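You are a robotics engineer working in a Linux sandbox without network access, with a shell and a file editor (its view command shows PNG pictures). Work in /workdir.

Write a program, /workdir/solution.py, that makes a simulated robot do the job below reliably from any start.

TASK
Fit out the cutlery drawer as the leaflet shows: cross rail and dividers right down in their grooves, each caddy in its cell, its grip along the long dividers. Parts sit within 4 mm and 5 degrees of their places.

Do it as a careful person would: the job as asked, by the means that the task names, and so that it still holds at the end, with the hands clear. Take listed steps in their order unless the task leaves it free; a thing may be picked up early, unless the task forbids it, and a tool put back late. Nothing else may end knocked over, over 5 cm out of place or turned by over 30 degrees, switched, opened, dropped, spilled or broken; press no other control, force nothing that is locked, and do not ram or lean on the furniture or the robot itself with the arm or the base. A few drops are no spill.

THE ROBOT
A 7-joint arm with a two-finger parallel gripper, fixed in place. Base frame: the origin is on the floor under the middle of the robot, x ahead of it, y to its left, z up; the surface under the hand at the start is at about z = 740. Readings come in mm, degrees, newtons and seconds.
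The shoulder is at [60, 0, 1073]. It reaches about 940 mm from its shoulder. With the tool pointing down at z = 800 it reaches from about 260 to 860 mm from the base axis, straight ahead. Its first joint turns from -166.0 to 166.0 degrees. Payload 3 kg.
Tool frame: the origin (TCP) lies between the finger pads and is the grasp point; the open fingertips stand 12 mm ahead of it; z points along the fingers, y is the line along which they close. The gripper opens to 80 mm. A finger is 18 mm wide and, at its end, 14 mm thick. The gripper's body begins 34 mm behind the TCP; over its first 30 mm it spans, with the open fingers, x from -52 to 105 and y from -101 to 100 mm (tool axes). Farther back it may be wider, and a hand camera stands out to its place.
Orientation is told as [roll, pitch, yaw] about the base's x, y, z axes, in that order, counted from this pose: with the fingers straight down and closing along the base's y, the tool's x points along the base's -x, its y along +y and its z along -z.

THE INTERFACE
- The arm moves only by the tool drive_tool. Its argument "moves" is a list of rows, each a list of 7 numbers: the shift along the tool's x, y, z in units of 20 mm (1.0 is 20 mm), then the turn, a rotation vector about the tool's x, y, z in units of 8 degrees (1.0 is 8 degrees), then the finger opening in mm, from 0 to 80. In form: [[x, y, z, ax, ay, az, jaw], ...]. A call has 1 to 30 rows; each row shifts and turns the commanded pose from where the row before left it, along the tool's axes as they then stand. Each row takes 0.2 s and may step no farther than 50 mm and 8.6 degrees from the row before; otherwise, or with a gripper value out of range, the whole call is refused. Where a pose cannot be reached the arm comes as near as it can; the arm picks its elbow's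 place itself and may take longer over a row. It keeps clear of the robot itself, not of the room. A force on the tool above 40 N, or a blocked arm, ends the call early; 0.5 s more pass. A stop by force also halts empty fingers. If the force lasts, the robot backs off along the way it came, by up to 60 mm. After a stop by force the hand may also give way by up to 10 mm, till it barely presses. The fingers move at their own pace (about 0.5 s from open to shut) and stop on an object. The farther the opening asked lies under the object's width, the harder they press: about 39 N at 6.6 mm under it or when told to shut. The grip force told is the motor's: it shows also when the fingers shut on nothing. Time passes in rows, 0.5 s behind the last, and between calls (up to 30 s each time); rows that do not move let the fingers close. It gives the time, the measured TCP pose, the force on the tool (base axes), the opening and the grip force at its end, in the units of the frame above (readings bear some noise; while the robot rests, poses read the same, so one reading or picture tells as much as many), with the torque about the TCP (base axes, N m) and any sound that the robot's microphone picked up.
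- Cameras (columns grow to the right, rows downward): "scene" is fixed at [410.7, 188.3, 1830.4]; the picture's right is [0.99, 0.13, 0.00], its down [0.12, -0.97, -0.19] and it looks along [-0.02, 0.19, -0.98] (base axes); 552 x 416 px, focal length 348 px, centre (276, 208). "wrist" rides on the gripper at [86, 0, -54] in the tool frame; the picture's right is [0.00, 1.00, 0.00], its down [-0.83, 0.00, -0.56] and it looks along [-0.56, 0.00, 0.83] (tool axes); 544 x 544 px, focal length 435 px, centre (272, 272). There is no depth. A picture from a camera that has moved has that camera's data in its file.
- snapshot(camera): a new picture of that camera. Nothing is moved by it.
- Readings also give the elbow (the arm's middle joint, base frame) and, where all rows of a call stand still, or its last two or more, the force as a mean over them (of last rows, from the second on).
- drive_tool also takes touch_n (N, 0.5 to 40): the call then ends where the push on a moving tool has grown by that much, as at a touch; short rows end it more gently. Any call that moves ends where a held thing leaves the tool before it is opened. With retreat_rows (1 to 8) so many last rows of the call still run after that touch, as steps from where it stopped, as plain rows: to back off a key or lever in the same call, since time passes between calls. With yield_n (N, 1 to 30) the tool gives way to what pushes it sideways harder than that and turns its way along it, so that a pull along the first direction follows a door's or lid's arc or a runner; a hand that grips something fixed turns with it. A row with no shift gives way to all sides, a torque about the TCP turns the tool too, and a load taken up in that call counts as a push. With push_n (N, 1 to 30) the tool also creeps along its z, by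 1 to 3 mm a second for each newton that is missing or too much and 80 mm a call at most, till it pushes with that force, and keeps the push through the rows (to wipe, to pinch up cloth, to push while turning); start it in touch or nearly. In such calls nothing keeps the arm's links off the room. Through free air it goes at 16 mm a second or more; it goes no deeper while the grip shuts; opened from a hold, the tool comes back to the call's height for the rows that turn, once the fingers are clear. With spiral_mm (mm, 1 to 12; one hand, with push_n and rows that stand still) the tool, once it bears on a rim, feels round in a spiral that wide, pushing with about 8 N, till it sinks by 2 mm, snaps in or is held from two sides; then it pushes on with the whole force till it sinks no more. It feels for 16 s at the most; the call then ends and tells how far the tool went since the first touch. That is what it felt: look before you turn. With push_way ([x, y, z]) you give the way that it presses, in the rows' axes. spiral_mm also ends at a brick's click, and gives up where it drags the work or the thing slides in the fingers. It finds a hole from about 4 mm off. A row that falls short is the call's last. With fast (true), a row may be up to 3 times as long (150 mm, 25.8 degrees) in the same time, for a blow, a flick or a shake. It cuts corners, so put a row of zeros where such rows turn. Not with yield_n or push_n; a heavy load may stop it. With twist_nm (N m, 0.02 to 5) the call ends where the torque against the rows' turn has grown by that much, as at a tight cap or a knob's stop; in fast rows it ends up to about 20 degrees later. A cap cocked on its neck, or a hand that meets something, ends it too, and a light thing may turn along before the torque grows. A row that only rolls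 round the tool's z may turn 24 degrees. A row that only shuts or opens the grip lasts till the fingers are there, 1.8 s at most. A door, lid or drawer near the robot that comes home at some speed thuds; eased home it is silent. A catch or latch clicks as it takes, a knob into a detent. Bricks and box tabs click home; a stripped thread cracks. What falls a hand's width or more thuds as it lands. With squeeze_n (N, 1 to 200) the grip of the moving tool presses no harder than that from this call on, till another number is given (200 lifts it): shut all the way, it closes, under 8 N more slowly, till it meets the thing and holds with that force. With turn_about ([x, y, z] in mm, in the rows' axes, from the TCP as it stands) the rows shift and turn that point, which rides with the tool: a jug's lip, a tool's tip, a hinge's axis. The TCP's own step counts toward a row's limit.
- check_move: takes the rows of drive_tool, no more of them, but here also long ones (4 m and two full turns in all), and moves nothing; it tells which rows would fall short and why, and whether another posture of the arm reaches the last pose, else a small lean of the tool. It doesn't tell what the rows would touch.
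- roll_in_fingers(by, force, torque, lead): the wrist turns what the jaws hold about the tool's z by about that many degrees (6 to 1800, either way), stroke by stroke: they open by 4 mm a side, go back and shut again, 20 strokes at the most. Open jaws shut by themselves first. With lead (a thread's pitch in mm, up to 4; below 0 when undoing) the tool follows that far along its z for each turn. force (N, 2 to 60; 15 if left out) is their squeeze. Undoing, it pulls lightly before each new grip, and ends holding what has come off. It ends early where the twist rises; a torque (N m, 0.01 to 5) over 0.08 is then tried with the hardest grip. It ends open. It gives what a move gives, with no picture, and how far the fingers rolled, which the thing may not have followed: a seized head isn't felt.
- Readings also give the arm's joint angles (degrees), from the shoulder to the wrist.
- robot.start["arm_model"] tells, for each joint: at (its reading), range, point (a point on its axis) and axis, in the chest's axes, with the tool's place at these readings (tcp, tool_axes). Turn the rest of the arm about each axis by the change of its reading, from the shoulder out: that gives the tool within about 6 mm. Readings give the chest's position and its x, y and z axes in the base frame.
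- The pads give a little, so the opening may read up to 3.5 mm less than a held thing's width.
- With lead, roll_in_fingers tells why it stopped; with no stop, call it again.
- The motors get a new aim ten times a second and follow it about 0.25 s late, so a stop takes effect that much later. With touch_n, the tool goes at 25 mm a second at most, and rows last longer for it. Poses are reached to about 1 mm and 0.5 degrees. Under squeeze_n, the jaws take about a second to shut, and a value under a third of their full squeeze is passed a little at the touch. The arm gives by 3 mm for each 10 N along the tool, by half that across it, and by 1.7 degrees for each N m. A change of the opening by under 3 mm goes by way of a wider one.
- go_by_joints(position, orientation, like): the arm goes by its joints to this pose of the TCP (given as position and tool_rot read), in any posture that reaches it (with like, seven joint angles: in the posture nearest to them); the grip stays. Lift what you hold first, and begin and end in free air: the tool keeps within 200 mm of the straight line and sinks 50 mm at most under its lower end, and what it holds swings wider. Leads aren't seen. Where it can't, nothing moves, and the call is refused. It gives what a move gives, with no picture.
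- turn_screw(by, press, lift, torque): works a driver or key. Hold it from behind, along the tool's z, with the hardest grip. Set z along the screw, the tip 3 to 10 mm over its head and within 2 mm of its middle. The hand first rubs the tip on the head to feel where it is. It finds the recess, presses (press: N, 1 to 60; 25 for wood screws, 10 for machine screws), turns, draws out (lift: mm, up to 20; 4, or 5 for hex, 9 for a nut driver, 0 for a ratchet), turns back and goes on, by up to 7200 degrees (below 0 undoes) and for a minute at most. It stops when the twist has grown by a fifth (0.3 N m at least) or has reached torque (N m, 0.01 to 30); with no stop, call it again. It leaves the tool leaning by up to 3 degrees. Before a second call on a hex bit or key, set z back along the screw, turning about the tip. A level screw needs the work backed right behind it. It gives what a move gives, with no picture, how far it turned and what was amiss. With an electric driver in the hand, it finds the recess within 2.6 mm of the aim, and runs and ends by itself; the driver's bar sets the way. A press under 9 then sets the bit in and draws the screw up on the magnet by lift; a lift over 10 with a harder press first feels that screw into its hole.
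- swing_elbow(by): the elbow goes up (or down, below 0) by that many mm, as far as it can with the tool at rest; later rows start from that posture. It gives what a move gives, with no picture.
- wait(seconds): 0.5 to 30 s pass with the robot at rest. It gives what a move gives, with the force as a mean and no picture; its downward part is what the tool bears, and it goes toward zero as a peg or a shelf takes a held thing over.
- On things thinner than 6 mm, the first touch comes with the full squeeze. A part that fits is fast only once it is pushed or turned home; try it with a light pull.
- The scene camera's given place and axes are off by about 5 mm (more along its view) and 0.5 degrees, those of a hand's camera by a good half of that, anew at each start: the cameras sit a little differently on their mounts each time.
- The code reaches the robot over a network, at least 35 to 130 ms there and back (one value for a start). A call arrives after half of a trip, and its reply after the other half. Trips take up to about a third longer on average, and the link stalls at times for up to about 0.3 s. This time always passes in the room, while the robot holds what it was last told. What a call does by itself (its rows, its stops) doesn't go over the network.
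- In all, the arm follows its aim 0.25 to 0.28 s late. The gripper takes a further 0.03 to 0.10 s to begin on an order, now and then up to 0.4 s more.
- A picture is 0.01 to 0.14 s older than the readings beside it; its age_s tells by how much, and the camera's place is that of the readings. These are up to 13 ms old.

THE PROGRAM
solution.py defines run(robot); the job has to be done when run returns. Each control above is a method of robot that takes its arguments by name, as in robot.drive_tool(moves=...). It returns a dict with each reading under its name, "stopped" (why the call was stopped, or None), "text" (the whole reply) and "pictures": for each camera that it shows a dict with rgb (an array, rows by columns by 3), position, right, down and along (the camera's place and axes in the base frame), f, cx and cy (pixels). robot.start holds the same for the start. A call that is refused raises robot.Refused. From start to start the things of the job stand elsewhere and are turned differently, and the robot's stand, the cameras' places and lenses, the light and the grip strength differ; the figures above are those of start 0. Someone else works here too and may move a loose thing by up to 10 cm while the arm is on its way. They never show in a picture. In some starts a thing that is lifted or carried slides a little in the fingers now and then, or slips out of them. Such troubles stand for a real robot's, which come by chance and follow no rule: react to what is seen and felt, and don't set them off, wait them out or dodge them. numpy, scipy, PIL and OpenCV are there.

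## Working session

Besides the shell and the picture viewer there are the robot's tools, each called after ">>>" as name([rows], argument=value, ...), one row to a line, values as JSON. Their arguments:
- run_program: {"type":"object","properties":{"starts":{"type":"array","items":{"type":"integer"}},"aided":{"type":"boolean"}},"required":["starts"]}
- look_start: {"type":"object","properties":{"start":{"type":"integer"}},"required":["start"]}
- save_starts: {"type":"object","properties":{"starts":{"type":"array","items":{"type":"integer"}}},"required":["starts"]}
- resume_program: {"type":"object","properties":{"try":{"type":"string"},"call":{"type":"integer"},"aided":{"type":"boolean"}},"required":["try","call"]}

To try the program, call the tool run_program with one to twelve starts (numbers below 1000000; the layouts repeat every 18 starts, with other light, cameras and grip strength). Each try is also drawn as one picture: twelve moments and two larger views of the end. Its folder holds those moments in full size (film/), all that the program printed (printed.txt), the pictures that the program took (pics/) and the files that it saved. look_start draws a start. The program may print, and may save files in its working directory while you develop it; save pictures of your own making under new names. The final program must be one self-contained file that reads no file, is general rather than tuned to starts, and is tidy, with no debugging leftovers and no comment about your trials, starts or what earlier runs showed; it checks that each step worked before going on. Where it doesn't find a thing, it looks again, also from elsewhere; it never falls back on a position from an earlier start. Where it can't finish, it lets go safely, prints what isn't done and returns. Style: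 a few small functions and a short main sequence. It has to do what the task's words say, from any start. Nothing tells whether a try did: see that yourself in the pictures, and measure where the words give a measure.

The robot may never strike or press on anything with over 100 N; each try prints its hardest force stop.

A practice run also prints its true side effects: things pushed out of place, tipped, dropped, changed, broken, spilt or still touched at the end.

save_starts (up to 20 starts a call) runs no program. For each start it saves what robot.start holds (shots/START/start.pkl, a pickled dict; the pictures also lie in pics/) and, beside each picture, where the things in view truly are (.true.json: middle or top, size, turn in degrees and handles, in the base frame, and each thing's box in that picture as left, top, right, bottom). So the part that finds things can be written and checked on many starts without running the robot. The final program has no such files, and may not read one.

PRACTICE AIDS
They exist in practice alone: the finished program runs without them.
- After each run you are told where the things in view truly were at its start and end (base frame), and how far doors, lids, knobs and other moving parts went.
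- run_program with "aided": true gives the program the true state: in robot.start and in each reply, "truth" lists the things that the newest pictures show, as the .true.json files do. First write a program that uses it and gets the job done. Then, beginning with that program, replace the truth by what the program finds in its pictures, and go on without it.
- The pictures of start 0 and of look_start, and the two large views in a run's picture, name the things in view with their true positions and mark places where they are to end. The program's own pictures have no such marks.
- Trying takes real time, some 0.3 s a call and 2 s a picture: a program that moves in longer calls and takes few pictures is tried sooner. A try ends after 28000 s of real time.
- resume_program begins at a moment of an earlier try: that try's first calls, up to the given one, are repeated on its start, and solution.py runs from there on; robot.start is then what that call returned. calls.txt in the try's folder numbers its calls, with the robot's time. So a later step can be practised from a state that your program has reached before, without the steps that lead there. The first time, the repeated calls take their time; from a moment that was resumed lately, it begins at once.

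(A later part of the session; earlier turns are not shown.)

```bash
cd /workdir; cat src/c_find.py src/c_seat.py
```

```text
def colour_of(views, thing):
    """Green, white or wood, going by the upper edges of the thing."""
    shape = thing.shape
    points = apply(thing.T, np.linspace([-20, 0, shape.high[2]], [20, 0, shape.high[2]], 20))
    if shape is CADDY:
        points = np.vstack([points, *(apply(thing.T, np.linspace([-20, y, 34], [20, y, 34], 20)) for y in (-26.5, 26.5))])
    pixels = np.vstack([sample(view.rgb, view.project(points)[None])[0][view.sees(points)] for view in views])
    red, green, blue = np.median(pixels, 0) + 1 if len(pixels) else (1, 1, 1)
    thing.rgb = (red, green, blue)
    return "green" if green > 1.05 * red else "white" if blue > 0.68 * red else "wood"


def study(views, shape, T, others=()):
    """The part that best explains the pictures near pose T, and how well it does so."""
    if shape is CADDY:
        guesses = [(CADDY, T @ turn) for turn in (np.eye(4), pose(yaw=90))]
        spread, hold = [2, 2, 4, 6, 6, 3], [5, 5, 5, 8, 8, 5]
    else:
        guesses = [(SHORT, T)] if shape is SHORT else [(RAIL, T), (LONG, T), (LONG, T @ HALF_TURN)]
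        spread, hold = [4, 1.5, 1, 0, 0, 30 / shape.high[0]], [5, 5, 2, 0.3, 0.3, 2]
    found = []
    for shape, T in guesses:
        part = Thing(shape, T)
        wander(views, part, spread, others, blurs=(2.5, 2, 1.5, 1, 1))
        part.quality = fit(views, part, hold, others, reaches=(3, 2, 2))
        found.append(part)
    part = max(found, key=lambda part: part.quality)
    part.all = [round(float(p.quality), 2) for p in found]
    part.colour = colour_of(views, part)
    return part


def middle(thing):
    return apply(thing.T, (thing.shape.low + thing.shape.high)[None] / 2)[0]


def over_drawer(drawer, T, margin):
    x, y, _ = (inv(drawer.T) @ T)[:3, 3]
    return abs(x) < 140 + margin and -164 - margin < y < 146 + margin


def survey(views, shape, drawer, centre):
    """The parts of one shape that stand around a point outside the drawer."""
    found, tries = [], 0
    for T in scan(views, shape, drawer.T[2, 3] + (6 if shape is CADDY else BOARD), centre, 280, count=60):
        near = [apply(inv(part.T), T[None, :3, 3])[0] for part in found]
        if (over_drawer(drawer, T, 12) or any(abs(x) < 2 * shape.high[0] and abs(y) < 30 for x, y, _ in near)
                or (colour_of(views, Thing(shape, T)) == "wood") == (shape is CADDY)):
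            continue
        part, tries = study(views, shape, T, [drawer, *found]), tries + 1
        if part.quality > (0.56 if shape is CADDY else 0.68):
            found.append(part)
        if tries - len(found) > 4:
            break
    return [part for part in found if part.shape is shape]


# ---------------------------------------------------------------- putting a part in by feel

class Seating:
    """Lowers a held part into its home. Places and loads are told for the two ends of its foot."""

    def __init__(self, arm, shape, home, grip):
        self.arm, self.shape, self.home, self.grip, self.half = arm, shape, home, grip, shape.high[0]
        self.rim = 50 if shape is SHORT else RIM - FLOOR
        self.margin = 2 + self.half / 70
        self.want, self.trim = np.array([[0, 0, self.rim + self.margin + 2]] * 2), np.zeros((2, 3))

    def hand(self):
        a, b = self.want + self.trim
        _, yaw, rise = np.degrees((b - a) / (2 * self.half))
        return self.home @ pose((a + b) / 2, yaw, -rise) @ inv(self.grip)

    def step(self):
        """Goes to the wanted place, feels the loads, and gives way to those from the side."""
        arm, corners = self.arm, np.array([[-self.half, 0, 0], [self.half, 0, 0]])
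        arm.drive([self.hand()], rest=4, touch_n=20)
        T = inv(self.home) @ arm.H @ self.grip
        self.at = apply(T, corners) - corners
        force, torque = (arm.wrench - self.free) @ self.home[:3, :3]
        torque = 1000 * torque + np.cross(apply(inv(self.home), arm.H[None, :3, 3])[0] - T[:3, 3], force)
        self.load = force / 2 + np.outer([-1, 1], [0, torque[2], -torque[1]]) / (2 * max(self.half, 100))
        self.side = np.c_[[force[0]] * 2, self.load[:, 1]] * [abs(force[0]) > 1.5, abs(self.load[:, 1]).max() > 0.9]
        if VERBOSE:
            print('     want', self.want.ravel(), 'at', self.at.ravel(), 'load', self.load.ravel(), arm.stopped or '')
        miss = (self.want - self.at)[:, :2]
        miss[:, 0] = miss[:, 0].mean()
        self.want[:, :2] += (self.side * [0.15, 0.3]).clip(-0.7, 0.7)
        if not self.side.any() and self.load[:, 2].sum() < 1:
            self.trim[:, :2] += 0.6 * miss * (abs(miss).max(0) > 0.55)

    def sink(self, ends, depth, edges=()):
        """Lowers the given ends to a height; False where they meet something before."""
        for _ in range(40):
            height = self.want[ends, 2].max()
            if height <= depth and not self.side.any():
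                return True
            below = max((edge + self.margin for edge in edges if edge - self.margin - 2 < height), default=height)
            if norm(self.side) < 3:
                self.want[ends, 2] = max(depth, height - np.clip(height - below, 1.5, 8))
            self.step()
            if self.load[ends, 2].max() > 1.2 + 0.5 * norm(self.side) + 0.6 * (self.half < 50):
                return False
            if height <= depth:
                return True
        return False

    def work_in(self, ends, depth, edges=()):
        """Lowers the given ends; where they meet an edge, lifts them and tries a little beside."""
        start = self.want.copy()
        away = (0 in ends) - (1 in ends)
        for count, (along, across) in enumerate(TRIALS):
            if self.sink(ends, depth, edges) or self.at[:, 2].max() < 10:
                print('   ', ends, 'in after', count)
                return
            if away:
                depth = min(depth, self.at[ends[0], 2] - self.margin)
            self.want[ends, 2] += 3.5
            self.step()
            self.want[:, 0] = start[:, 0] + along if not away else np.clip(self.want[:, 0] + 0.5 * away, -2.5, 2.5)
            self.want[ends, 1] = start[ends, 1] + across
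            self.step()
        raise Trouble(f"the {self.shape.name} won't go in")

    def run(self):
        self.arm.go(self.hand())
        self.arm.drive([], rest=6)
        self.free = self.arm.wrench
        self.step()
        self.step()
        if self.shape is not CADDY:
            for end, away in ((0, 1), (1, -1)):
                self.want[:, 0] = away * 0.3 * self.half / 100
                self.work_in([end], self.rim - self.margin - 1.5)
        self.want[:, 0] = self.want[:, 0] / 2
        self.work_in([0, 1], -6, {LONG: [24.7, 0], CADDY: [self.rim, 50, 0]}.get(self.shape, [0]))
        self.want[:, 2] -= 1.5
        self.step()
        print('    seated', self.at.ravel(), self.load.ravel())


TRIALS = [(along, across * size) for size in (0.7, 1.0, 1.5, 2.0)
          for along, across in ((0, 1), (0, -1), (size, 0), (-size, 0), (size, -1), (-size, 1))]
```

```bash
cd /workdir; cat src/d_job.py; cat dev/trail.py dev/common.py dev/dump.py dev/build.sh
```

```text
# ---------------------------------------------------------------- the job

HAND = np.array([(x, y, 32) for x in range(-54, 55, 9) for y in np.linspace(-103, 103, 27)]
                + [(x, y, 32) for x in range(-108, -54, 9) for y in range(-32, 33, 8)], float)
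LANDMARKS = {RAIL: [-131, -PITCH, 0, PITCH, 131], LONG: [-137, SHORT_Y, 137], SHORT: [-30, 30], CADDY: [-26, 26]}
PLAN = [(RAIL, [("wood", pose((0, RAIL_Y, FLOOR)))]),
        (LONG, [("wood", pose((x, 0, FLOOR), 90)) for x in (0, -PITCH, PITCH)]),
        (SHORT, [("wood", pose((x, SHORT_Y, FLOOR))) for x in (-33, 33)]),
        (CADDY, [(colour, pose((x, CELL_Y, FLOOR), 90))
                 for colour, x in (("green", -99), ("white", -33), ("white", 33), ("green", 99))])]


def clear(H, things):
    return not any(thing.shape.contains(apply(inv(thing.T) @ H, HAND)).any() for thing in things)


def grips(shape):
    """The ways to grip a part, as (cost, the hand's pose in the part's frame)."""
    depth = {SHORT: 6, CADDY: 7}.get(shape, 9)
    if shape is CADDY:
        ways = itertools.product((0, 180), [0], range(-20, 21, 4), range(-32, 33, 4))
    else:
        ways = itertools.product((0, 180), range(-100, 101, 4), range(-12, 13, 4), [0])
    for turn, along, lean, tip in ways:
        marks = (np.array(LANDMARKS[shape]) - along) * np.cos(np.radians(turn))
        if abs(along) < shape.high[0] - 27 and abs(marks).min() > 15 and ((-70 < marks) & (marks < -20)).any():
            at = along, 0, shape.high[2] - depth + abs(tip) / 10
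            yield abs(along) / 8 + abs(lean) + abs(tip), pose(at, turn, lean, tip), pose(at, turn, lean)


def marks(view, shape, grip):
    """How many pixels the cross edges on a held part's top lie off their places."""
    part = Thing(shape, view.hand @ grip)
    points, uv, normal, weight = view.trace(part, (), 8)
    miss = ((view.project(apply(part.T, points)) - uv) * normal).sum(1)
    return {tuple(point): miss for point, miss, normal, weight in zip(points, miss, normal, weight)
            if abs(normal[1]) > 0.95 and point[2] == shape.high[2] and weight > 0.3}


class Job:
    def __init__(self, arm):
        self.arm, self.drawer, self.placed, self.loose, self.searches = arm, find_drawer(arm), [], [], 0

    def contents(self):
        return [Thing(part.shape, self.drawer.T @ part.T) for part in self.placed]

    def seek(self, shape, colours):
        """The nearest loose part of a kind. Looks around the drawer if none is known."""
        sides = [(self.drawer.T @ pose((x, 0, 40)))[:3, 3] for x in (330, -330)]
        sides.sort(key=bearing, reverse=shape in (RAIL, LONG))
        for spot in [None, *sides, *sides]:
            if spot is not None:
                self.arm.jaw, self.searches = 80, self.searches + 1
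                turn = 25 * (self.searches % 3 - 1)
                views = [self.arm.look(spot, 420, turn + side, 70) for side in (-40, 50)]
                self.loose = survey(views, shape, self.drawer, spot)
                print('seek', shape.name, [(p.colour, p.all, middle(p)) for p in self.loose])
            parts = [part for part in self.loose if part.shape is shape and part.colour in colours]
            if parts:
                return min(parts, key=lambda part: norm(middle(part) - SHOULDER))
        raise Trouble(f"no {shape.name} is found")

    def homes(self, shape, slot, grip):
        """The hand poses that would put a part so gripped in its slot, the best first."""
        ends = [self.drawer.T @ slot @ turn @ inv(grip) for turn in [np.eye(4), HALF_TURN][:1 if shape is LONG else 2]]
        ends = [H for H in ends if reachable(H) and reachable(raised(H, 130)) and clear(H, [self.drawer, *self.contents()])]
        return sorted(ends, key=lambda H: abs(angles(H)[0] - bearing(H[:3, 3]) - 20)
                      - 400 * (shape is CADDY) * (H[:3, 0] @ self.drawer.T[:3, 1]))

    def grasp_for(self, part, slot):
        """The hand's pose for gripping a part, and the part's pose in the hand once it is gripped."""
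        options = [(cost + abs(angles(part.T @ H)[0] - bearing(part.T[:3, 3]) - 20) / 200, part.T @ H, inv(held))
                   for cost, H, held in grips(part.shape)]
        for _, H, grip in sorted(options, key=lambda option: option[0]):
            if (reachable(H) and reachable(raised(H, 100)) and clear(H, [self.drawer, *self.loose])
                    and apply(H, HAND)[:, 2].min() > self.drawer.T[2, 3] + 28 and self.homes(part.shape, slot, grip)):
                return H, grip
        raise Trouble(f"the {part.shape.name} is out of reach")

    def in_hand(self, view, shape, grip):
        """The held part's pose in the hand as a picture shows it."""
        part = Thing(shape, view.hand @ grip)
        wander([view], part, [2, 0.3, 2, 0, 2, 0], blurs=(6, 4, 3, 2))
        quality = fit([view], part, [3, 1, 3, 0, 3, 0], reaches=(8, 5, 4, 3))
        print('  in hand', round(quality, 2), offset(grip, inv(view.hand) @ part.T))
        return inv(view.hand) @ part.T

    def pick(self, part, slot):
        arm, shape = self.arm, part.shape
        self.loose.remove(part)
        arm.jaw = 17 if shape is CADDY else 22
        H, _ = self.grasp_for(part, slot)
        arm.go(raised(H, np.clip(arm.H[2, 3] - H[2, 3], 100, 200)))
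        arm.go(H @ pose((0, 0, 75)))
        view, before = arm.snap(), part.T
        others = [self.drawer, *self.loose]
        if shape is CADDY:
            wander([view], part, [2, 2, 3, 4, 4, 2], others, blurs=(5, 4, 3, 2, 1.5))
            quality = fit([view], part, [3, 3, 3, 5, 5, 3], others, reaches=(6, 4, 3, 2))
        else:
            part.T = pose((*part.T[:2, 3], self.drawer.T[2, 3] + BOARD), heading(part.T))
            quality = fit([view], part, [3, 3, 0, 0, 0, 2], others, reaches=(8, 6, 4, 3, 2))
        print('  close', round(quality, 2), middle(part), angles(part.T), 'moved', offset(before, part.T))
        if quality < 0.5:
            self.loose = []
            raise Trouble(f"the {shape.name} isn't where it was")
        H, grip = self.grasp_for(part, slot)
        arm.go(H @ pose((0, 0, 75)))
        arm.go(H @ pose((0, 0, 25)), exact=True)
        if not arm.move(H, touch_n=6):
            raise Trouble("the hand met something")
        grip = motion(offset(arm.H, H) * [1, 0, 1, 0, 1, 0]) @ grip
        arm.set_jaw(0)
        print('  grip', arm.width, arm.wrench.ravel(), 'hand', offset(part.T, H))
        if abs(arm.width - (3.7 if shape is CADDY else 7.7)) > 2:
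            arm.set_jaw(22)
            self.loose = []
            raise Trouble(f"the fingers missed the {shape.name}")
        view = arm.snap()
        held = Thing(shape, view.hand @ grip)
        if shape is not CADDY:
            fit([view], held, [0, 1, 0, 0, 0, 0], reaches=(10, 6, 4))
        grip = inv(view.hand) @ held.T
        print('  expected', offset(np.eye(4), grip))
        arm.go(raised(arm.H, 105), step=25)
        return grip, marks(view, shape, grip)

    def exact_slot(self, shape, slot):
        """A slot's pose in the drawer, given the play of the parts that it is made of."""
        if shape is LONG:
            return pose((self.placed[0].T[:3, 3] - [0, RAIL_Y, FLOOR]) * [0.5, 0.5, 0]) @ slot
        if shape is SHORT:
            grooves = [(part.T @ pose((SHORT_Y, 0, 0)))[:3, 3] for part in self.placed if part.shape is LONG]
            left, right = sorted((at for at in grooves if abs(at[0] - slot[0, 3]) < 40), key=lambda at: at[0])
            return pose((*(left + right)[:2] / 2, FLOOR), np.degrees(np.arctan2(*(right - left)[1::-1])))
        return slot

    def put(self, shape, slot, grip, seen):
        arm = self.arm
        H = self.homes(shape, slot, grip)[0]
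        over = pose(self.drawer.T[:3, :3] @ (-slot[:3, 3] * [0.5, 1, 0])) @ H
        arm.go(raised(over, 130))
        views = [arm.snap()]
        arm.go(raised(H, 75))
        views.append(arm.snap())
        now = marks(views[-1], shape, grip)
        shifts = [abs(now.get(point, 99) - miss) for point, miss in seen.items()]
        print('  width', arm.width, 'marks', np.array(shifts) if shape is not CADDY else '')
        if arm.width < 2:
            raise Trouble(f"the {shape.name} slipped out")
        if shape is CADDY or not shifts or np.median(shifts) > 3:
            grip = self.in_hand(views[-1], shape, grip)
        for view in views:
            view.riders.append(Thing(shape, view.hand @ grip))
        before = self.drawer.T
        quality = fit(views, self.drawer, [2, 2, 0, 0, 0, 1], self.contents(), reaches=(8, 5, 3, 2, 2))
        print('  drawer', round(quality, 2), offset(before, self.drawer.T))
        H = self.homes(shape, self.exact_slot(shape, slot), grip)[0]
        Seating(arm, shape, H @ grip, grip).run()
        arm.set_jaw(16)
        arm.go(raised(arm.H, 90), step=20)
        self.placed.append(Thing(shape, slot))

    def inspect(self):
        self.arm.jaw = 80
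        view = self.arm.look((self.drawer.T @ pose((0, 15, 40)))[:3, 3], 300, 40, 62)
        before = self.drawer.T
        quality = fit([view], self.drawer, [2, 2, 0, 0, 0, 1], self.contents(), reaches=(8, 5, 3, 2, 2))
        print('  inspect drawer', round(quality, 2), offset(before, self.drawer.T))
        things = self.contents()
        for part, thing in zip(self.placed, things):
            quality = fit([view], thing, [1, 0.5, 2, 0.3, 1, 0.3], [self.drawer, *(t for t in things if t is not thing)])
            part.T = inv(self.drawer.T) @ thing.T
            if part is self.placed[-1] or part.shape is LONG and len(self.placed) == 4:
                print('    ', part.shape.name, round(quality, 2), part.T[:3, 3], angles(part.T))

    def fill(self, shape, slots):
        slots, failures = list(slots), 0
        while slots:
            try:
                part = self.seek(shape, [colour for colour, _ in slots])
                index = [colour for colour, _ in slots].index(part.colour)
                print('PART', shape.name, part.colour)
                self.put(shape, slots[index][1], *self.pick(part, slots[index][1]))
                del slots[index]
                self.inspect()
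            except Trouble as trouble:
                print('TROUBLE', trouble)
                failures += 1
                if failures > 3 or self.arm.jaw == 0:
                    if self.arm.width < 2:
                        at = np.r_[self.arm.H[:2, 3], 780]
                        self.arm.jaw = 80
                        self.arm.go(raised(self.arm.H, 100))
                        for spot in ((420, -50, 65), (420, 40, 65), (400, 130, 70)):
                            self.arm.look(at, *spot)
                    self.arm.robot.snapshot(camera="scene")
                    raise
                self.arm.go(raised(self.arm.H, 60))


def run(robot):
    job = Job(Arm(robot))
    for shape, slots in PLAN:
        job.fill(shape, slots)


import pickle, traceback, builtins
VERBOSE = True
np.set_printoptions(suppress=True, linewidth=200, precision=1)
_run = run
_lines = []
def print(*a):
    _lines.append(' '.join(' '.join(map(str, a)).split()))
def run(robot):
    log = []
    class Rec:
        start = robot.start
        def __getattr__(s, k): return getattr(robot, k)
        def snapshot(s, camera):
            o = robot.snapshot(camera=camera); print('#%d' % len(log))
            pic = dict(o['pictures'][camera]); pic['rgb'] = cv2.imencode('.png', np.asarray(pic['rgb']))[1]
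            log.append((camera, pic, _arm[0].width, _arm[0].mount, o.get('truth'))); return o
    _arm = []
    init = Arm.__init__
    def spy(self, r):
        _arm.append(self); init(self, r)
    Arm.__init__ = spy
    try:
        _run(Rec())
    except Trouble:
        pass
    except Exception:
        builtins.print(traceback.format_exc()[-400:])
    finally:
        Arm.__init__ = init
        pickle.dump(log, open('log.pkl', 'wb'))
        open('log.txt', 'w').write('\n'.join(_lines) + '\n')
        builtins.print(sum(l.startswith('seated') for l in _lines), 'seated;', [l[8:70] for l in _lines if l.startswith('TROUBLE')])
import sys,time,pickle,json,glob
src=''.join(open(f).read() for f in sorted(glob.glob('src/*.py')))
exec(compile(src,'solution','exec'))
np.set_printoptions(suppress=True,linewidth=220,precision=1)
def mkview(pic,width,mount):
    view=View(pic,mount);view.hand=view.stated@inv(CAMERA)
    view.riders=[Thing(FINGER,view.hand@pose(yaw=t)@pose((0,width/2,0))) for t in (0,180)]
    return view
def truth(s):
    seen={}
    for c in ('scene','wrist'):
        for t in json.load(open(f'shots/{s%18}/pics/000_{c}.true.json'))['things']: seen[(t['name'],tuple(t['centre']))]=t
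    return list(seen.values())
from PIL import Image
def draw(view,things,sc=2):
    im=cv2.resize(np.clip(view.rgb*(120/view.rgb.mean()),0,255).astype(np.uint8),None,fx=sc,fy=sc,interpolation=cv2.INTER_CUBIC)
    for th in things:
        a,uv,n,w=view.trace(th,[t for t in things if t is not th],2)
        p=view.project(apply(th.T,a));e=((p-uv)*n).sum(1)
        for (u,v),e,w in zip(p,e,w): cv2.circle(im,(int(u*sc),int(v*sc)),1,(0,0,255) if w==0 else (0,255,0) if abs(e)<.9 else (255,0,0),-1)
    return im
def load(run):
    L=pickle.load(open(f'runs/{run}/log.pkl','rb'))
    for l in L:
        if l[1]['rgb'].ndim<3: l[1]['rgb']=cv2.imdecode(l[1]['rgb'],1)
    return L
import sys,pickle,cv2,numpy as np
from PIL import Image,ImageDraw
# usage: dump.py run out cols scale idx...
run,out,cols,sc=sys.argv[1],sys.argv[2],int(sys.argv[3]),float(sys.argv[4])
log=pickle.load(open(f'runs/{run}/log.pkl','rb'))
idx=[int(i) for i in sys.argv[5:]] or range(len(log))
S=int(544*sc);M=Image.new('RGB',(S*cols,S*((len(idx)+cols-1)//cols)))
for k,i in enumerate(idx):
    a=log[i][1]['rgb'];a=np.asarray(a if a.ndim==3 else cv2.imdecode(a,1),float);im=Image.fromarray(np.clip(a*110/a.mean(),0,255).astype('uint8')).resize((S,S),Image.LANCZOS)
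    ImageDraw.Draw(im).text((4,4),str(i),fill=(0,255,255));M.paste(im,(k%cols*S,k//cols*S))
M.save(out);print(len(log))
cd /workdir; cat src/*.py dev/${1:-trail}.py > solution.py; python3 -c "import solution"; date
```

```bash
cd /workdir; ls runs; cat runs/015_start6/log.txt | cut -c1-200 | head -150
```

```text
002_start1
003_start4
004_start4
005_start4
006_start4
007_start0
007_start12
007_start14
007_start2
007_start3
007_start7
008_start4
009_start4
010_start4
011_start4
012_start4
013_start4
014_start0
014_start1
014_start2
014_start3
015_start10
015_start11
015_start12
015_start13
015_start14
015_start15
015_start16
015_start5
015_start6
015_start7
015_start8
015_start9
#0
#1
drawer [0.92, 0.79]
#2
#3
#4
#5
drawer 0.9216381 [276.8 461.9 740.2] -44.64860680505674 mount [-1.5 1.9 1.3 0.1 -0.5 0.4]
#6
#7
seek cross rail [('wood', [0.89, 0.68, 0.63], array([134.2, 650.2, 775.5]))]
PART cross rail wood
#8
close 0.93 [134.3 651.4 774.2] [48.1 0. 0. ] moved [ 1. 0.8 -1.3 0.2 0. 0. ]
grip 7.7 [ 0.3 -0.6 -0.2 0. -0. 0.1] hand [-16. 0. 41. 0. 0. 0.]
#9
expected [ 15.7 0.7 -41.8 -0. 0.2 0. ]
#10
#11
width 7.7 marks [0.3 0.2 1.3 3.4 3.5 0.7 0.5 0.5]
drawer 0.87 [ 0.1 -0.4 0. 0. 0. -0. ]
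want [ 0. 0. 59.2 0. 0. 59.2] at [ 0.3 0.4 59.6 0.3 0.6 60.5] load [-0. -0.1 0.1 -0. -0.1 -0.1]
want [ 0. 0. 59.2 0. 0. 59.2] at [ 0.3 0.4 59.5 0.3 0.6 60.4] load [ 0. 0.3 -0.2 0. 0.1 -0. ]
want [ 0.4 0. 57.7 0.4 0. 59.2] at [ 1.5 0.5 58.9 1.5 0.7 59.8] load [-0. 0.2 0.2 -0. -0.1 0.1]
want [ 0.4 0. 56.2 0.4 0. 59.2] at [ 1.6 0.2 57.3 1.6 0.4 61. ] load [-0.2 0.1 -0. -0.2 -0. -0.1]
want [ 0.4 0. 54.7 0.4 0. 59.2] at [ 0.2 0.2 56.1 0.2 0.4 59.8] load [-0. 0.1 -0.1 -0. -0.1 -0.1]
want [ 0.4 0. 53.2 0.4 0. 59.2] at [ 1.2 0.6 54. 1.1 0.3 60.9] load [ 0. 0.2 -0.1 0. -0.2 -0. ]
want [ 0.4 0. 51.7 0.4 0. 59.2] at [ 0.5 0.9 53.3 0.3 0.7 61.6] load [ 0. 0.1 -0.2 0. -0.2 0.2]
want [ 0.4 0. 50.2 0.4 0. 59.2] at [ 0.7 -0.6 51.9 0.5 -0.8 60.6] load [ 0.1 0.2 -0.3 0.1 -0.1 -0.2]
want [ 0.4 0. 48.7 0.4 0. 59.2] at [ 1.2 0.1 49.3 0.9 1.2 60.8] load [-0.1 -1. 0.4 -0.1 -0. 0.2]
want [ 0.4 -0.3 47.9 0.4 -0. 59.2] at [ 1.2 0.1 49.3 0.9 1.2 60.8] load [-0. -1.3 0.2 -0. -0.2 0. ]
want [ 0.4 -0.7 47.9 0.4 -0.1 59.2] at [ 1.2 0.1 49.2 0.9 1.2 60.7] load [-0.1 -1. 0.1 -0.1 -0. -0. ]
[0] in after 0
want [-0.4 -1. 47.9 -0.4 -0.1 57.7] at [ 1.1 -0.1 48.1 0.9 0.6 59.6] load [-0.1 -1. -0.1 -0.1 -0.2 0.1]
want [-0.4 -1.3 47.9 -0.4 -0.1 56.2] at [ 0.7 -0.1 47.9 0.5 1. 57.5] load [-0. -0.6 -0.1 -0. -0. -0.1]
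want [-0.4 -1.3 47.9 -0.4 -0.1 54.7] at [-0.3 -1.1 48.1 -0.4 0. 56.3] load [ 0. 0. 0. 0. -0. -0.1]
want [-0.4 -1.3 47.9 -0.4 -0.1 53.2] at [-0.6 -0.8 48.7 -0.7 0.3 55.1] load [-0.1 0.1 -0.2 -0.1 -0.1 0.2]
want [-0.4 -1.3 47.9 -0.4 -0.1 51.7] at [-0.3 -1.4 47.9 -0.4 0.2 52.9] load [ 0.1 0.3 -0. 0.1 -0.1 -0. ]
want [-0.4 -1.3 47.9 -0.4 -0.1 50.2] at [-0.3 -1.2 48.3 -0.4 0.4 51.5] load [-0.1 0.2 -0.1 -0.1 0.2 -0. ]
want [-0.4 -1.3 47.9 -0.4 -0.1 48.7] at [-0.7 -1.2 48.6 -0.7 -0. 50.4] load [0.1 0.2 0.1 0.1 1.1 0. ]
want [-0.4 -1.2 47.9 -0.4 0.2 47.9] at [-0.7 -1.2 48.6 -0.7 -0. 50.4] load [ 0.2 -0. 0.2 0.2 0.8 0.1]
[1] in after 0
want [-0.2 -1.2 39.9 -0.2 0.2 39.9] at [-0.6 -1.4 40.8 -0.7 0.2 41.3] load [0.5 0.1 0.2 0.5 0.5 0.1]
want [-0.2 -1.2 31.9 -0.2 0.2 31.9] at [-0.6 -1.2 33.6 -0.7 0.4 34.1] load [0.8 1.4 0.7 0.8 1.6 0.3]
want [ 0.1 -0.8 31.9 0.1 0.7 31.9] at [-0.6 -1.2 33.4 -0.7 0.4 33.9] load [0.1 0.3 0.2 0.1 0.5 0.2]
want [ 0.1 -0.8 23.9 0.1 0.7 23.9] at [-0.1 -1.2 25.1 -0.1 0.4 25.1] load [-0.1 0.3 0. -0.1 0.8 -0.2]
want [ 0.1 -0.8 15.9 0.1 0.7 15.9] at [-0.8 -0.5 17.2 -0.8 0.6 17.2] load [-0.1 0.2 -0.2 -0.1 0.1 0.1]
want [ 0.1 -0.8 7.9 0.1 0.7 7.9] at [ 0.5 -0.5 9.1 0.5 0.6 9.1] load [-1.1 -0.1 -0.4 -1.1 0. 0.4]
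want [-0.3 -0.8 7.9 -0.3 0.7 7.9] at [ 0.4 -0.6 9. 0.4 0.5 9. ] load [-0.4 -0.1 -0.1 -0.4 0.2 0.1]
want [-0.3 -0.8 3.9 -0.3 0.7 3.9] at [ 0.1 -1. 5.2 0.1 0.6 5.7] load [-0.2 0. -0.3 -0.2 0.6 0.5]
want [-0.3 -0.8 2.4 -0.3 0.7 2.4] at [-0.2 -1.2 4. -0.2 0.4 4. ] load [-0.1 0.4 0.1 -0.1 0.6 -0.1]
want [-0.3 -0.8 0.9 -0.3 0.7 0.9] at [-0.1 -0.6 2.3 -0.1 0.5 2.8] load [-0.1 0.5 0. -0.1 0.4 0.1]
want [-0.3 -0.8 -0.6 -0.3 0.7 -0.6] at [-0.1 -0.8 1.2 -0.1 0.3 1.2] load [-0.1 0. -0.3 -0.1 0.1 0. ]
want [-0.3 -0.8 -2.1 -0.3 0.7 -2.1] at [-0. -0.8 -0.7 -0. 0.3 -0.2] load [-0.1 0.3 0.6 -0.1 0.2 0.7]
want [-0.3 -0.8 -3.6 -0.3 0.7 -3.6] at [-0.1 -0.9 -0.7 -0.1 0.2 -0.2] load [-0.3 1.2 2.8 -0.3 1. 2.5]
[0, 1] in after 0
want [-0.3 -0.5 -5.1 -0.3 1. -5.1] at [-0. -0.9 -0.8 -0. 0.2 -0.3] load [-0.9 0.3 3.9 -0.9 0.3 3. ]
seated [-0. -0.9 -0.8 -0. 0.2 -0.3] [-0.9 0.3 3.9 -0.9 0.3 3. ]
#12
inspect drawer 0.91 [-0.3 0.2 0. 0. 0. -0. ]
cross rail 0.95 [-0.3 68.2 7.8] [-0.2 0.2 -0. ]
#13
#14
seek long divider [('wood', [0.63, 0.92, 0.74], array([ 22.8, 750.6, 774.3])), ('wood', [0.63, 0.93, 0.74], array([ 59.9, 717.4, 774.7])), ('wood', [0.72, 0.91, 0.81], array([ 97. , 684.1, 775. ]))]
PART long divider wood
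#15
close 0.86 [ 96.8 684.4 774.2] [48.1 0. 0. ] moved [ 0.1 0.4 -0.7 -0. 0. -0. ]
grip 7.6 [ 0.7 -0.6 0.3 0. -0. 0.1] hand [ 0. -0. 41. 0. 0. -0.]
#16
expected [ -1.4 0.7 -40. 0. 0.5 0. ]
#17
#18
width 7.6 marks [0.1 0. 0.1 0. ]
drawer 0.92 [-0.9 0. 0. 0. 0. -0.1]
want [ 0. 0. 59.3 0. 0. 59.3] at [ 0.1 0.3 59.6 0.1 -0.4 59.6] load [-0. -0.1 0.2 -0. -0.1 -0.1]
want [ 0. 0. 59.3 0. 0. 59.3] at [ 0.1 0.3 59.6 0.1 -0.4 59.6] load [ 0. -0.3 -0.1 0. 0.1 0. ]
want [ 0.4 0. 57.8 0.4 0. 59.3] at [ 0.1 0.2 59.6 0.1 -0.5 59.6] load [ 0. 0.1 -0.2 0. 0.2 0.1]
want [ 0.4 0. 56.3 0.4 0. 59.3] at [ 0.1 0.3 57.8 0.1 -0.4 61.2] load [ 0. -0.4 0. 0. 0.1 -0.2]
want [ 0.4 0. 54.8 0.4 0. 59.3] at [ 0.1 0.3 57.8 0.1 -0.4 61.2] load [ 0. -0.2 -0.1 0. -0. 0.1]
want [ 0.4 0. 53.3 0.4 0. 59.3] at [ 0.4 0.2 56.3 0.4 -0.5 61.5] load [-0. -0.3 -0.1 -0. 0.2 0. ]
want [ 0.4 0. 51.8 0.4 0. 59.3] at [ 0.4 0.1 54.9 0.4 -0.6 61.6] load [ 0.2 -0.4 0.2 0.2 -0.1 0.2]
want [ 0.4 0. 50.3 0.4 0. 59.3] at [ 0.3 0.4 53.4 0.2 -0.3 61.6] load [-0.1 0.1 0.2 -0.1 -0. -0.1]
want [ 0.4 0. 48.8 0.4 0. 59.3] at [ 0.6 0.4 51.8 0.4 -0.3 61.4] load [ 0.4 -0.2 1.6 0.4 -0.1 0.1]
want [ 0.4 0. 52.3 0.4 0. 59.3] at [ 0.8 1.4 54.6 0.7 0.7 62.2] load [-0. -0. -0.1 -0. 0.1 -0. ]
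want [ 0.9 0.7 52.3 0.9 0. 59.3] at [ 1.2 0.5 54.8 1.2 -0.2 61. ] load [-0. -0.4 -0.1 -0. 0.1 -0. ]
want [ 0.9 0.7 50.8 0.9 0. 59.3] at [ 0.7 -0.2 54.1 0.6 -0.9 61.7] load [ 0. -0.1 -0. 0. 0.2 0.1]
want [ 0.9 0.7 49.3 0.9 0. 59.3] at [ 0.8 0.3 52.6 0.7 -0.5 62.2] load [-0. -0.2 0. -0. 0.1 -0.1]
want [ 0.9 0.7 47.8 0.9 0. 59.3] at [ 0.8 0.3 52.6 0.7 -0.5 62.2] load [ 0.1 0. -0. 0.1 -0.1 0. ]
[0] in after 1
want [-0.4 0.7 47.8 -0.4 0. 57.8] at [ 0.3 0.7 51.5 0.2 -0. 60.6] load [ 0.1 -0.2 0.1 0.1 0.1 0.1]
want [-0.4 0.7 47.8 -0.4 0. 56.3] at [-0.3 -0.1 51.3 -0.4 -0.8 59.5] load [0.3 0.1 1.1 0.3 0.3 0.1]
want [-0.4 0.7 47.8 -0.4 0. 54.8] at [-0.7 -0.1 50.8 -0.8 -0.8 58. ] load [0.6 0. 1.6 0.6 0. 0. ]
want [-0.4 0.7 47.8 -0.4 0. 53.3] at [-0.8 -0.1 51. -0.8 -0.8 57.7] load [ 0.4 -0.2 0.5 0.4 0.1 0.1]
want [-0.4 0.7 47.8 -0.4 0. 51.8] at [-0.5 0.8 51.4 -0.5 0. 54.8] load [ 0.1 -0. -0.2 0.1 0. 0.1]
want [-0.4 0.7 47.8 -0.4 0. 50.3] at [-0.7 1.3 50.9 -0.7 0.6 53.7] load [ 0.4 -0.2 0.6 0.4 0.2 -0.2]
want [-0.4 0.7 47.8 -0.4 0. 48.8] at [-0.9 1.1 50.7 -0.9 0.4 51.2] load [ 0.5 0. 0.6 0.5 0.3 -0. ]
want [-0.4 0.7 47.8 -0.4 0. 47.8] at [-0.9 1.1 50.7 -0.9 0.4 51.2] load [ 0.2 -0.2 0.4 0.2 0.1 -0.1]
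[1] in after 0
want [-0.2 0.7 39.8 -0.2 0. 39.8] at [-0.4 0.2 42.8 -0.4 0. 42.8] load [ 0. -0.2 0.9 0. 0.5 0.1]
want [-0.2 0.7 31.8 -0.2 0. 31.8] at [-0.5 0.2 35.6 -0.5 -0.1 35.1] load [ 0.3 -0.2 1.4 0.3 0.1 0. ]
want [-0.2 0.7 35.3 -0.2 0. 35.3] at [-0.3 0.2 37.5 -0.3 -0.1 38.5] load [ 0.2 -0.2 0.1 0.2 0.3 0.1]
want [-0.2 1.4 35.3 -0.2 0.7 35.3] at [-0.2 1.7 37.4 -0.2 1. 38.4] load [ 0. -0.3 0.1 0. -0.3 0. ]
want [-0.2 1.4 28.7 -0.2 0.7 28.7] at [ 0.4 2. 34.6 0.4 1.2 35.1] load [-0.4 -0.5 3.8 -0.4 -0.4 3.2]
want [-0.2 1.4 32.2 -0.2 0.7 32.2] at [-0.4 1.2 34.4 -0.4 0.5 35.4] load [ 0.1 -0. 0.3 0.1 -0.1 0.3]
want [-0.2 0. 32.2 -0.2 -0.7 32.2] at [-0.9 0.2 34.3 -0.9 0. 35.3] load [0.1 0. 0.3 0.1 0.2 0.5]
want [-0.2 0. 28.7 -0.2 -0.7 28.7] at [ 0.3 0.1 34. 0.3 -0.1 35.4] load [-0.2 0. 3.7 -0.2 0.8 2.9]
want [-0.2 0. 32.2 -0.2 -0.7 32.2] at [ 0.7 -0.9 34. 0.7 -0.2 35.4] load [0. 0. 0.1 0. 1.3 0.4]
want [ 0.5 0.7 32.2 0.5 0. 32.2] at [ 0.8 -0.4 34. 0.8 -0.2 35.4] load [ 0.1 -0. 0.2 0.1 0.9 0.3]
want [ 0.5 0.7 28.7 0.5 0.3 28.7] at [ 2. -0.4 33.3 2. -0.1 35.2] load [-0.3 -1.4 3.1 -0.3 -0. 3.6]
want [ 0.5 0.3 32.2 0.5 0.3 32.2] at [ 0.1 0. 34.6 0.1 -0.2 35.6] load [-0.1 -0.3 -0.1 -0.1 0.6 0.2]
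want [-0.9 0.7 32.2 -0.9 0. 32.2] at [-0.4 0.6 34.3 -0.4 -0.1 35.3] load [ 0.1 -0.1 -0.1 0.1 0.1 0.1]
want [-0.9 0.7 28.7 -0.9 0. 28.7] at [ 0.1 0.6 33.9 0.1 -0.1 35.3] load [0.1 0.2 3.5 0.1 0.5 2.9]
want [-0.9 0.7 32.2 -0.9 0. 32.2] at [-0.6 0.5 34. -0.6 -0.2 35.4] load [ 0.1 -0. 0.2 0.1 0.2 0.7]
want [ 0.5 0. 32.2 0.5 -0.7 32.2] at [ 0.1 -0.3 34. 0.1 -0. 35.4] load [-0. -0.1 0. -0. 0.7 0.3]
want [ 0.5 0. 28.7 0.5 -0.7 28.7] at [ 0.6 0.7 33.9 0.6 -0.5 35.3] load [-0.3 -0. 2.9 -0.3 1.1 3.9]
want [ 0.5 -0. 32.2 0.5 -0.4 32.2] at [ 0.4 0.9 34.6 0.3 -0.3 35.1] load [ 0. -0.1 0.2 0. 0.7 1. ]
want [-0.9 1.4 32.2 -0.9 0.7 32.2] at [-1.3 1.9 35.4 -1.3 -0.2 34.9] load [ 0.3 -0.1 0.1 0.3 0.2 0.8]
want [-0.9 1.4 28.7 -0.9 0.7 28.7] at [-0.3 2.2 34.4 -0.3 0. 34.9] load [-0.5 -0.2 2.8 -0.5 -0.3 4. ]
want [-0.9 1.4 32.2 -0.9 0.7 32.2] at [-1.2 1.2 34.9 -1.2 0. 34.9] load [ 0.2 -0. 0.2 0.2 0.1 0.4]
want [-0.2 1.7 32.2 -0.2 1. 32.2] at [-0.7 2.2 34.6 -0.7 0.6 34.6] load [ 0.1 -0.3 0.1 0.1 -0.2 0.5]
want [-0.2 1.7 28.7 -0.2 1. 28.7] at [ 0.4 2.2 34.2 0.4 0.6 34.7] load [-0.6 -0.5 3.6 -0.6 -0.4 3.6]
want [-0.2 1.7 32.2 -0.2 1. 32.2] at [-0.2 2.4 34.5 -0.2 0.7 34.5] load [-0.1 -0.4 0.4 -0.1 -0.2 0.9]
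want [-0.2 -0.3 32.2 -0.2 -1. 32.2] at [ 0.2 0.4 34.7 0.2 -0.3 34.7] load [-0.1 -0.1 0. -0.1 0.9 0.6]
want [-0.2 -0.3 28.7 -0.2 -0.7 28.7] at [ 0.8 0.5 34.3 0.8 -0.2 34.8] load [-0.5 -0.5 3.4 -0.5 0.4 3.6]
want [-0.2 -0.3 32.2 -0.2 -0.7 32.2] at [ 0.4 0.3 34.6 0.4 -0.4 34.6] load [-0.2 -0. 0.1 -0.2 0.5 0.8]
want [ 0.8 0.7 32.2 0.8 0. 32.2] at [ 1.1 1.3 34.6 1.1 0.2 34.6] load [-0. -0.3 0.2 -0. 0.1 0.4]
want [ 0.8 0.7 28.7 0.8 0. 28.7] at [ 1.8 0.8 34.4 1.8 1.1 34.9] load [-0.4 0. 3.4 -0.4 -0.7 3.4]
want [ 0.8 0.7 32.2 0.8 0. 32.2] at [ 1.3 -0.3 34.3 1.3 0.9 34.8] load [ 0. -0.3 0.2 0. 0.1 1. ]
want [-1.2 0.7 32.2 -1.2 0. 32.2] at [-1.1 -0.2 34.6 -1.1 1. 35.1] load [ 0.2 -0.1 0.2 0.2 0.2 0.7]
want [-1.2 0.7 28.7 -1.2 0. 28.7] at [-0.4 0.7 34.2 -0.4 0.4 35.2] load [-0.2 -0.7 3.9 -0.2 0.2 3.4]
want [-1.2 0.7 32.2 -1.2 0. 32.2] at [-1.1 0.3 34.3 -1.1 -0.4 35.3] load [ 0.3 -0.2 1.2 0.3 0.7 0.1]
want [ 0.8 -0.3 32.2 0.8 -1. 32.2] at [ 0.1 -0.7 35.2 0.1 -0.5 35.2] load [-0.2 -0.1 0.2 -0.2 1.3 -0. ]
want [ 0.8 -0.3 28.7 0.8 -0.6 28.7] at [ 1.2 0.2 33.9 1.2 -0.5 35.3] load [-0.6 -0.3 3.6 -0.6 0.7 3.5]
want [ 0.8 -0.3 32.2 0.8 -0.6 32.2] at [ 1.3 0.3 34.1 1.3 -0.4 35.1] load [ 0.1 -0.2 0.4 0.1 0.9 0.6]
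want [-1.2 1.7 32.2 -1.2 1. 32.2] at [-1.2 2.9 34.2 -1.2 0.8 35.2] load [ 0.4 -0.5 0.3 0.4 -0.7 0.9]
want [-1.2 1.7 28.7 -1.2 1. 28.7] at [-1.1 2.6 34.1 -1.1 0.9 35.1] load [-0.4 -0.1 4.7 -0.4 -0. 4.7]
want [-1.2 1.7 32.2 -1.2 1. 32.2] at [-1.6 1.6 34.4 -1.6 0.4 35.4] load [ 0.1 -0.1 0.4 0.1 0.4 0.7]
want [-0.2 2.2 32.2 -0.2 1.5 32.2] at [-0.8 2.2 34.2 -0.8 0.6 35.2] load [-0. -0. 0. -0. -0.5 0.6]
want [-0.2 2.2 28.7 -0.2 1.5 28.7] at [ 1.1 2.8 33.6 1.1 1.1 35. ] load [-0.6 -0.6 2.8 -0.6 -0.7 4. ]
want [-0.2 2.2 32.2 -0.2 1.5 32.2] at [ 0. 2.1 35.1 0. 0.9 35.6] load [ 0.3 -0.1 -0. 0.3 0.2 -0. ]
want [-0.2 -0.8 32.2 -0.2 -1.5 32.2] at [ 0.3 -1.1 35. 0.3 -0.8 35.5] load [-0.2 -0.2 -0.1 -0.2 1.9 0.1]
want [-0.2 -0.9 28.7 -0.2 -0.9 28.7] at [ 0.8 -0.8 33.7 0.8 -0. 35.1] load [ 0.1 -0.9 2.7 0.1 0.2 3. ]
want [-0.2 -0.9 32.2 -0.2 -0.9 32.2] at [-0.4 -1. 34.6 -0.4 -0.2 35.1] load [ 0.1 -0. 0.1 0.1 0.6 0.1]
want [ 1.3 0.7 32.2 1.3 0. 32.2] at [ 1.4 0.3 34.5 1.4 0.5 35. ] load [ 0. -0.2 -0. 0. 0.2 -0. ]
want [ 1.3 0.7 28.7 1.3 0. 28.7] at [ 2.3 0.5 33.8 2.3 0.7 34.8] load [-1.5 -1. 1.9 -1.5 -1.1 4.7]
want [ 0.8 0.4 32.2 0.8 -0.3 32.2] at [ 1.8 -0.2 33.7 1.8 0.1 34.7] load [ 0.1 -0.3 0.3 0.1 0.1 0.5]
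want [-1.7 0.7 32.2 -1.7 0. 32.2] at [-1.1 1.6 35.5 -1.1 -0.1 35. ] load [ 0.1 -0.1 -0. 0.1 0.2 0.3]
want [-1.7 0.7 28.7 -1.7 0. 28.7] at [-0.3 1.7 34.2 -0.3 -0. 35.2] load [-0.3 -0.1 3.3 -0.3 0.5 4.7]
want [-1.7 0.7 32.2 -1.7 0. 32.2] at [-1.6 1.5 34.8 -1.6 -0.1 35.3] load [ 0.3 -0.2 0.3 0.3 0.4 1.2]
want [ 1.3 -0.8 32.2 1.3 -1.5 32.2] at [ 0.6 -0.6 34.4 0.6 -0.3 34.9] load [0. 0. 0.2 0. 1.2 0.4]
```

View /workdir/start0/pics/000_scene.png

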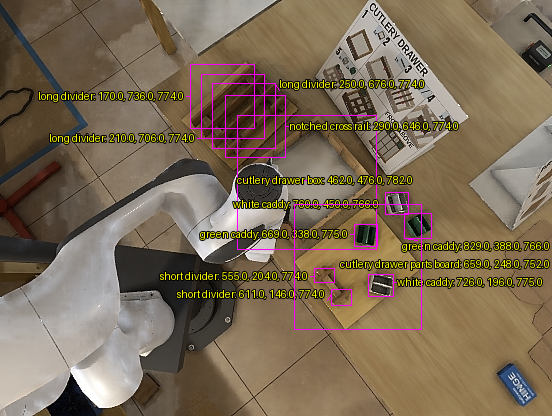

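```bash
cd /workdir; ls runs/015_start6 runs/015_start6/film; tail -8 runs/015_start6/log.txt | cut -c1-200; cat runs/015_start6/printed.txt | tail -20; echo; grep -n -A32 "PART long" runs/015_start9/log.txt | cut -c1-160; tail -4 runs/015_start9/log.txt; python3 dev/dump.py 015_start6 /tmp/a.png 3 1 15 16 17 18 19
```

```text
runs/015_start6:
calls.txt
film
film.png
log.pkl
log.txt
pics
printed.txt
solution.py

runs/015_start6/film:
00_0s.png
01_14s.png
02_53s.png
03_72s.png
04_92s.png
05_112s.png
06_150s.png
07_178s.png
08_211s.png
09_249s.png
10_309s.png
11_326s.png
want [-2.2 0.7 28.7 -2.2 0.3 28.7] at [-0.8 -0. 34.3 -0.8 -0.3 34.8] load [-0.2 -0.3 3.4 -0.2 0.3 3.5]
want [-2.2 0.7 32.2 -2.2 0.3 32.2] at [-1.5 0.8 35.5 -1.5 0.1 35.5] load [ 0. -0.1 0.1 0. 0. 0.1]
want [ 1.8 -1.3 32.2 1.8 -2. 32.2] at [ 1. -1.8 35.1 1. -0.6 35.1] load [-0. -0.2 -0.2 -0. 1.6 0.1]
want [ 1.8 -1.3 28.7 1.8 -1.5 28.7] at [ 2.1 -2.5 33.7 2.1 -0.4 34.2] load [-0.8 -0.1 1.6 -0.8 0.7 3.4]
want [ 1.6 -1.3 32.2 1.6 -1.5 32.2] at [ 2. -2.2 34.9 2. -0.5 34.4] load [ 0.1 -0.1 0. 0.1 0.9 -0.4]
want [-2.2 2.7 32.2 -2.2 2. 32.2] at [-1.6 2.1 35.7 -1.6 0.9 35.2] load [ 0.1 -0.1 0. 0.1 -0.4 0. ]
TROUBLE the long divider won't go in
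#19
1 seated; ["the long divider won't go in"]

63:PART long divider wood
64-#15
65-close 0.91 [ 69.9 716.1 774.6] [46.2 0. 0. ] moved [-0.3 -0.5 -0.2 0.1 0.1 -0.1]
66-grip 8.0 [-0.1 1.1 1.3 0. 0. -0.1] hand [ 0. 0. 41. 0. 0. -0.]
67-#16
68-expected [ -1.3 -0.5 -41.3 0. 0.4 -0. ]
69-#17
70-#18
71-width 8.0 marks [92.5 8.7 2.2 2. ]
72-in hand 0.69 [ 2.8 -0.1 0.7 -0. -3.5 -0. ]
73-drawer 0.93 [ 0.5 -0.2 0. 0. 0. 0. ]
74-want [ 0. 0. 59.3 0. 0. 59.3] at [ 0.2 -0. 58.8 0.2 0.4 59.5] load [-0.1 -0. -0. -0.1 0.1 -0. ]
75-want [ 0. 0. 59.3 0. 0. 59.3] at [ 0.2 -0. 58.8 0.2 0.4 59.5] load [-0.1 -0.1 0.1 -0.1 0. 0.1]
76-want [ 0.4 0. 57.8 0.4 0. 59.3] at [ 0.1 -0.1 57.6 0.1 0.3 58.3] load [-0.1 -0.1 0.2 -0.1 0.3 -0.1]
77-want [ 0.4 0. 56.3 0.4 0. 59.3] at [ 0.7 0.5 55.5 0.6 0.9 58.6] load [-1.2 -0.3 0. -1.2 0.3 0.3]
78-want [ 0.1 0. 56.3 0.1 0. 59.3] at [ 0.6 0.5 55. 0.6 1. 58.6] load [-0.4 -0.2 0.1 -0.4 0.3 0. ]
79-want [ 0.1 0. 54.8 0.1 0. 59.3] at [ 0.6 -0.1 53.9 0.6 0.4 57.9] load [-0.6 -0. 0.3 -0.6 0.2 0.5]
80-want [ 0.1 0. 53.3 0.1 0. 59.3] at [ 0.7 -0.4 51. 0.6 0.6 57.9] load [-0.7 -0.1 0.1 -0.7 0.5 0.1]
81-want [ 0.1 0. 51.8 0.1 0. 59.3] at [ 0.7 -0.5 51. 0.6 0.6 57.9] load [-0.8 -0.2 -0.2 -0.8 0.4 -0. ]
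82-want [-0.2 0. 50.3 -0.2 0. 59.3] at [ 0.9 1.1 48.9 0.7 -0.4 57.7] load [-0. -0.1 -0. -0. 0.2 0. ]
83-want [-0.2 0. 48.8 -0.2 0. 59.3] at [ 0.2 -1.1 47.7 0. -0. 57.9] load [-0. -0.1 0.1 -0. 0.2 -0. ]
84-want [-0.2 0. 47.8 -0.2 0. 59.3] at [ 0.3 0.3 46.4 0.1 -0.7 57.6] load [-0. 0. 0.2 -0. 0.3 -0. ]
85-[0] in after 0
86-want [-0.4 0. 47.8 -0.4 0. 57.8] at [ 0.3 0.3 46. 0.1 -0.7 57.2] load [-0.1 -0.2 0.3 -0.1 0. -0.2]
87-want [-0.4 0. 47.8 -0.4 0. 56.3] at [ 0. -0.5 46. -0.1 0.5 55.3] load [-0.1 -0.1 -0. -0.1 0.2 -0. ]
88-want [-0.4 0. 47.8 -0.4 0. 54.8] at [-0.3 -0.4 46. -0.4 0.6 52.9] load [ 0. -0.2 0.5 0. 0.1 0.1]
89-want [-0.4 0. 47.8 -0.4 0. 53.3] at [-0.2 -0.3 45.9 -0.3 0.7 53.3] load [-0. 0. 0.2 -0. 0.2 -0.1]
90-want [-0.4 0. 47.8 -0.4 0. 51.8] at [ 0.1 -1.7 46. 0. -0.6 51. ] load [-0.1 0.1 1.3 -0.1 0.1 -1.1]
91-want [-0.4 0. 47.8 -0.4 0. 50.3] at [-0.4 1.2 46.3 -0.4 0.2 48.9] load [-0.1 0. 0.5 -0.1 -0.1 0. ]
92-want [-0.4 0. 47.8 -0.4 0. 48.8] at [-0.4 1.2 46.3 -0.4 0.2 48.9] load [-0.1 0.2 0.5 -0.1 0. 0.1]
93-want [-0.4 0. 47.8 -0.4 0. 47.8] at [-0.1 0.3 46.1 -0.1 -0.6 46.3] load [-0. -0.1 0.2 -0. 0.1 -0. ]
94-[1] in after 0
95-want [-0.2 0. 39.8 -0.2 0. 39.8] at [-1.3 0.2 40.1 -1.3 -0.7 38.3] load [0.3 0.2 2.1 0.3 0.2 0. ]
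want [ 1.5 -1.6 35.7 1.5 -1.3 35.7] at [ 1.7 -1.2 34.4 1.7 -0.8 35.1] load [0.3 0.4 2. 0.3 0.8 1.9]
want [-2.2 2. 35.7 -2.2 2. 35.7] at [-1.4 1.1 35. -1.4 0.7 35.6] load [ 1.1 -0.7 1.8 1.1 -1.3 3. ]
TROUBLE the long divider won't go in
#19
20
```

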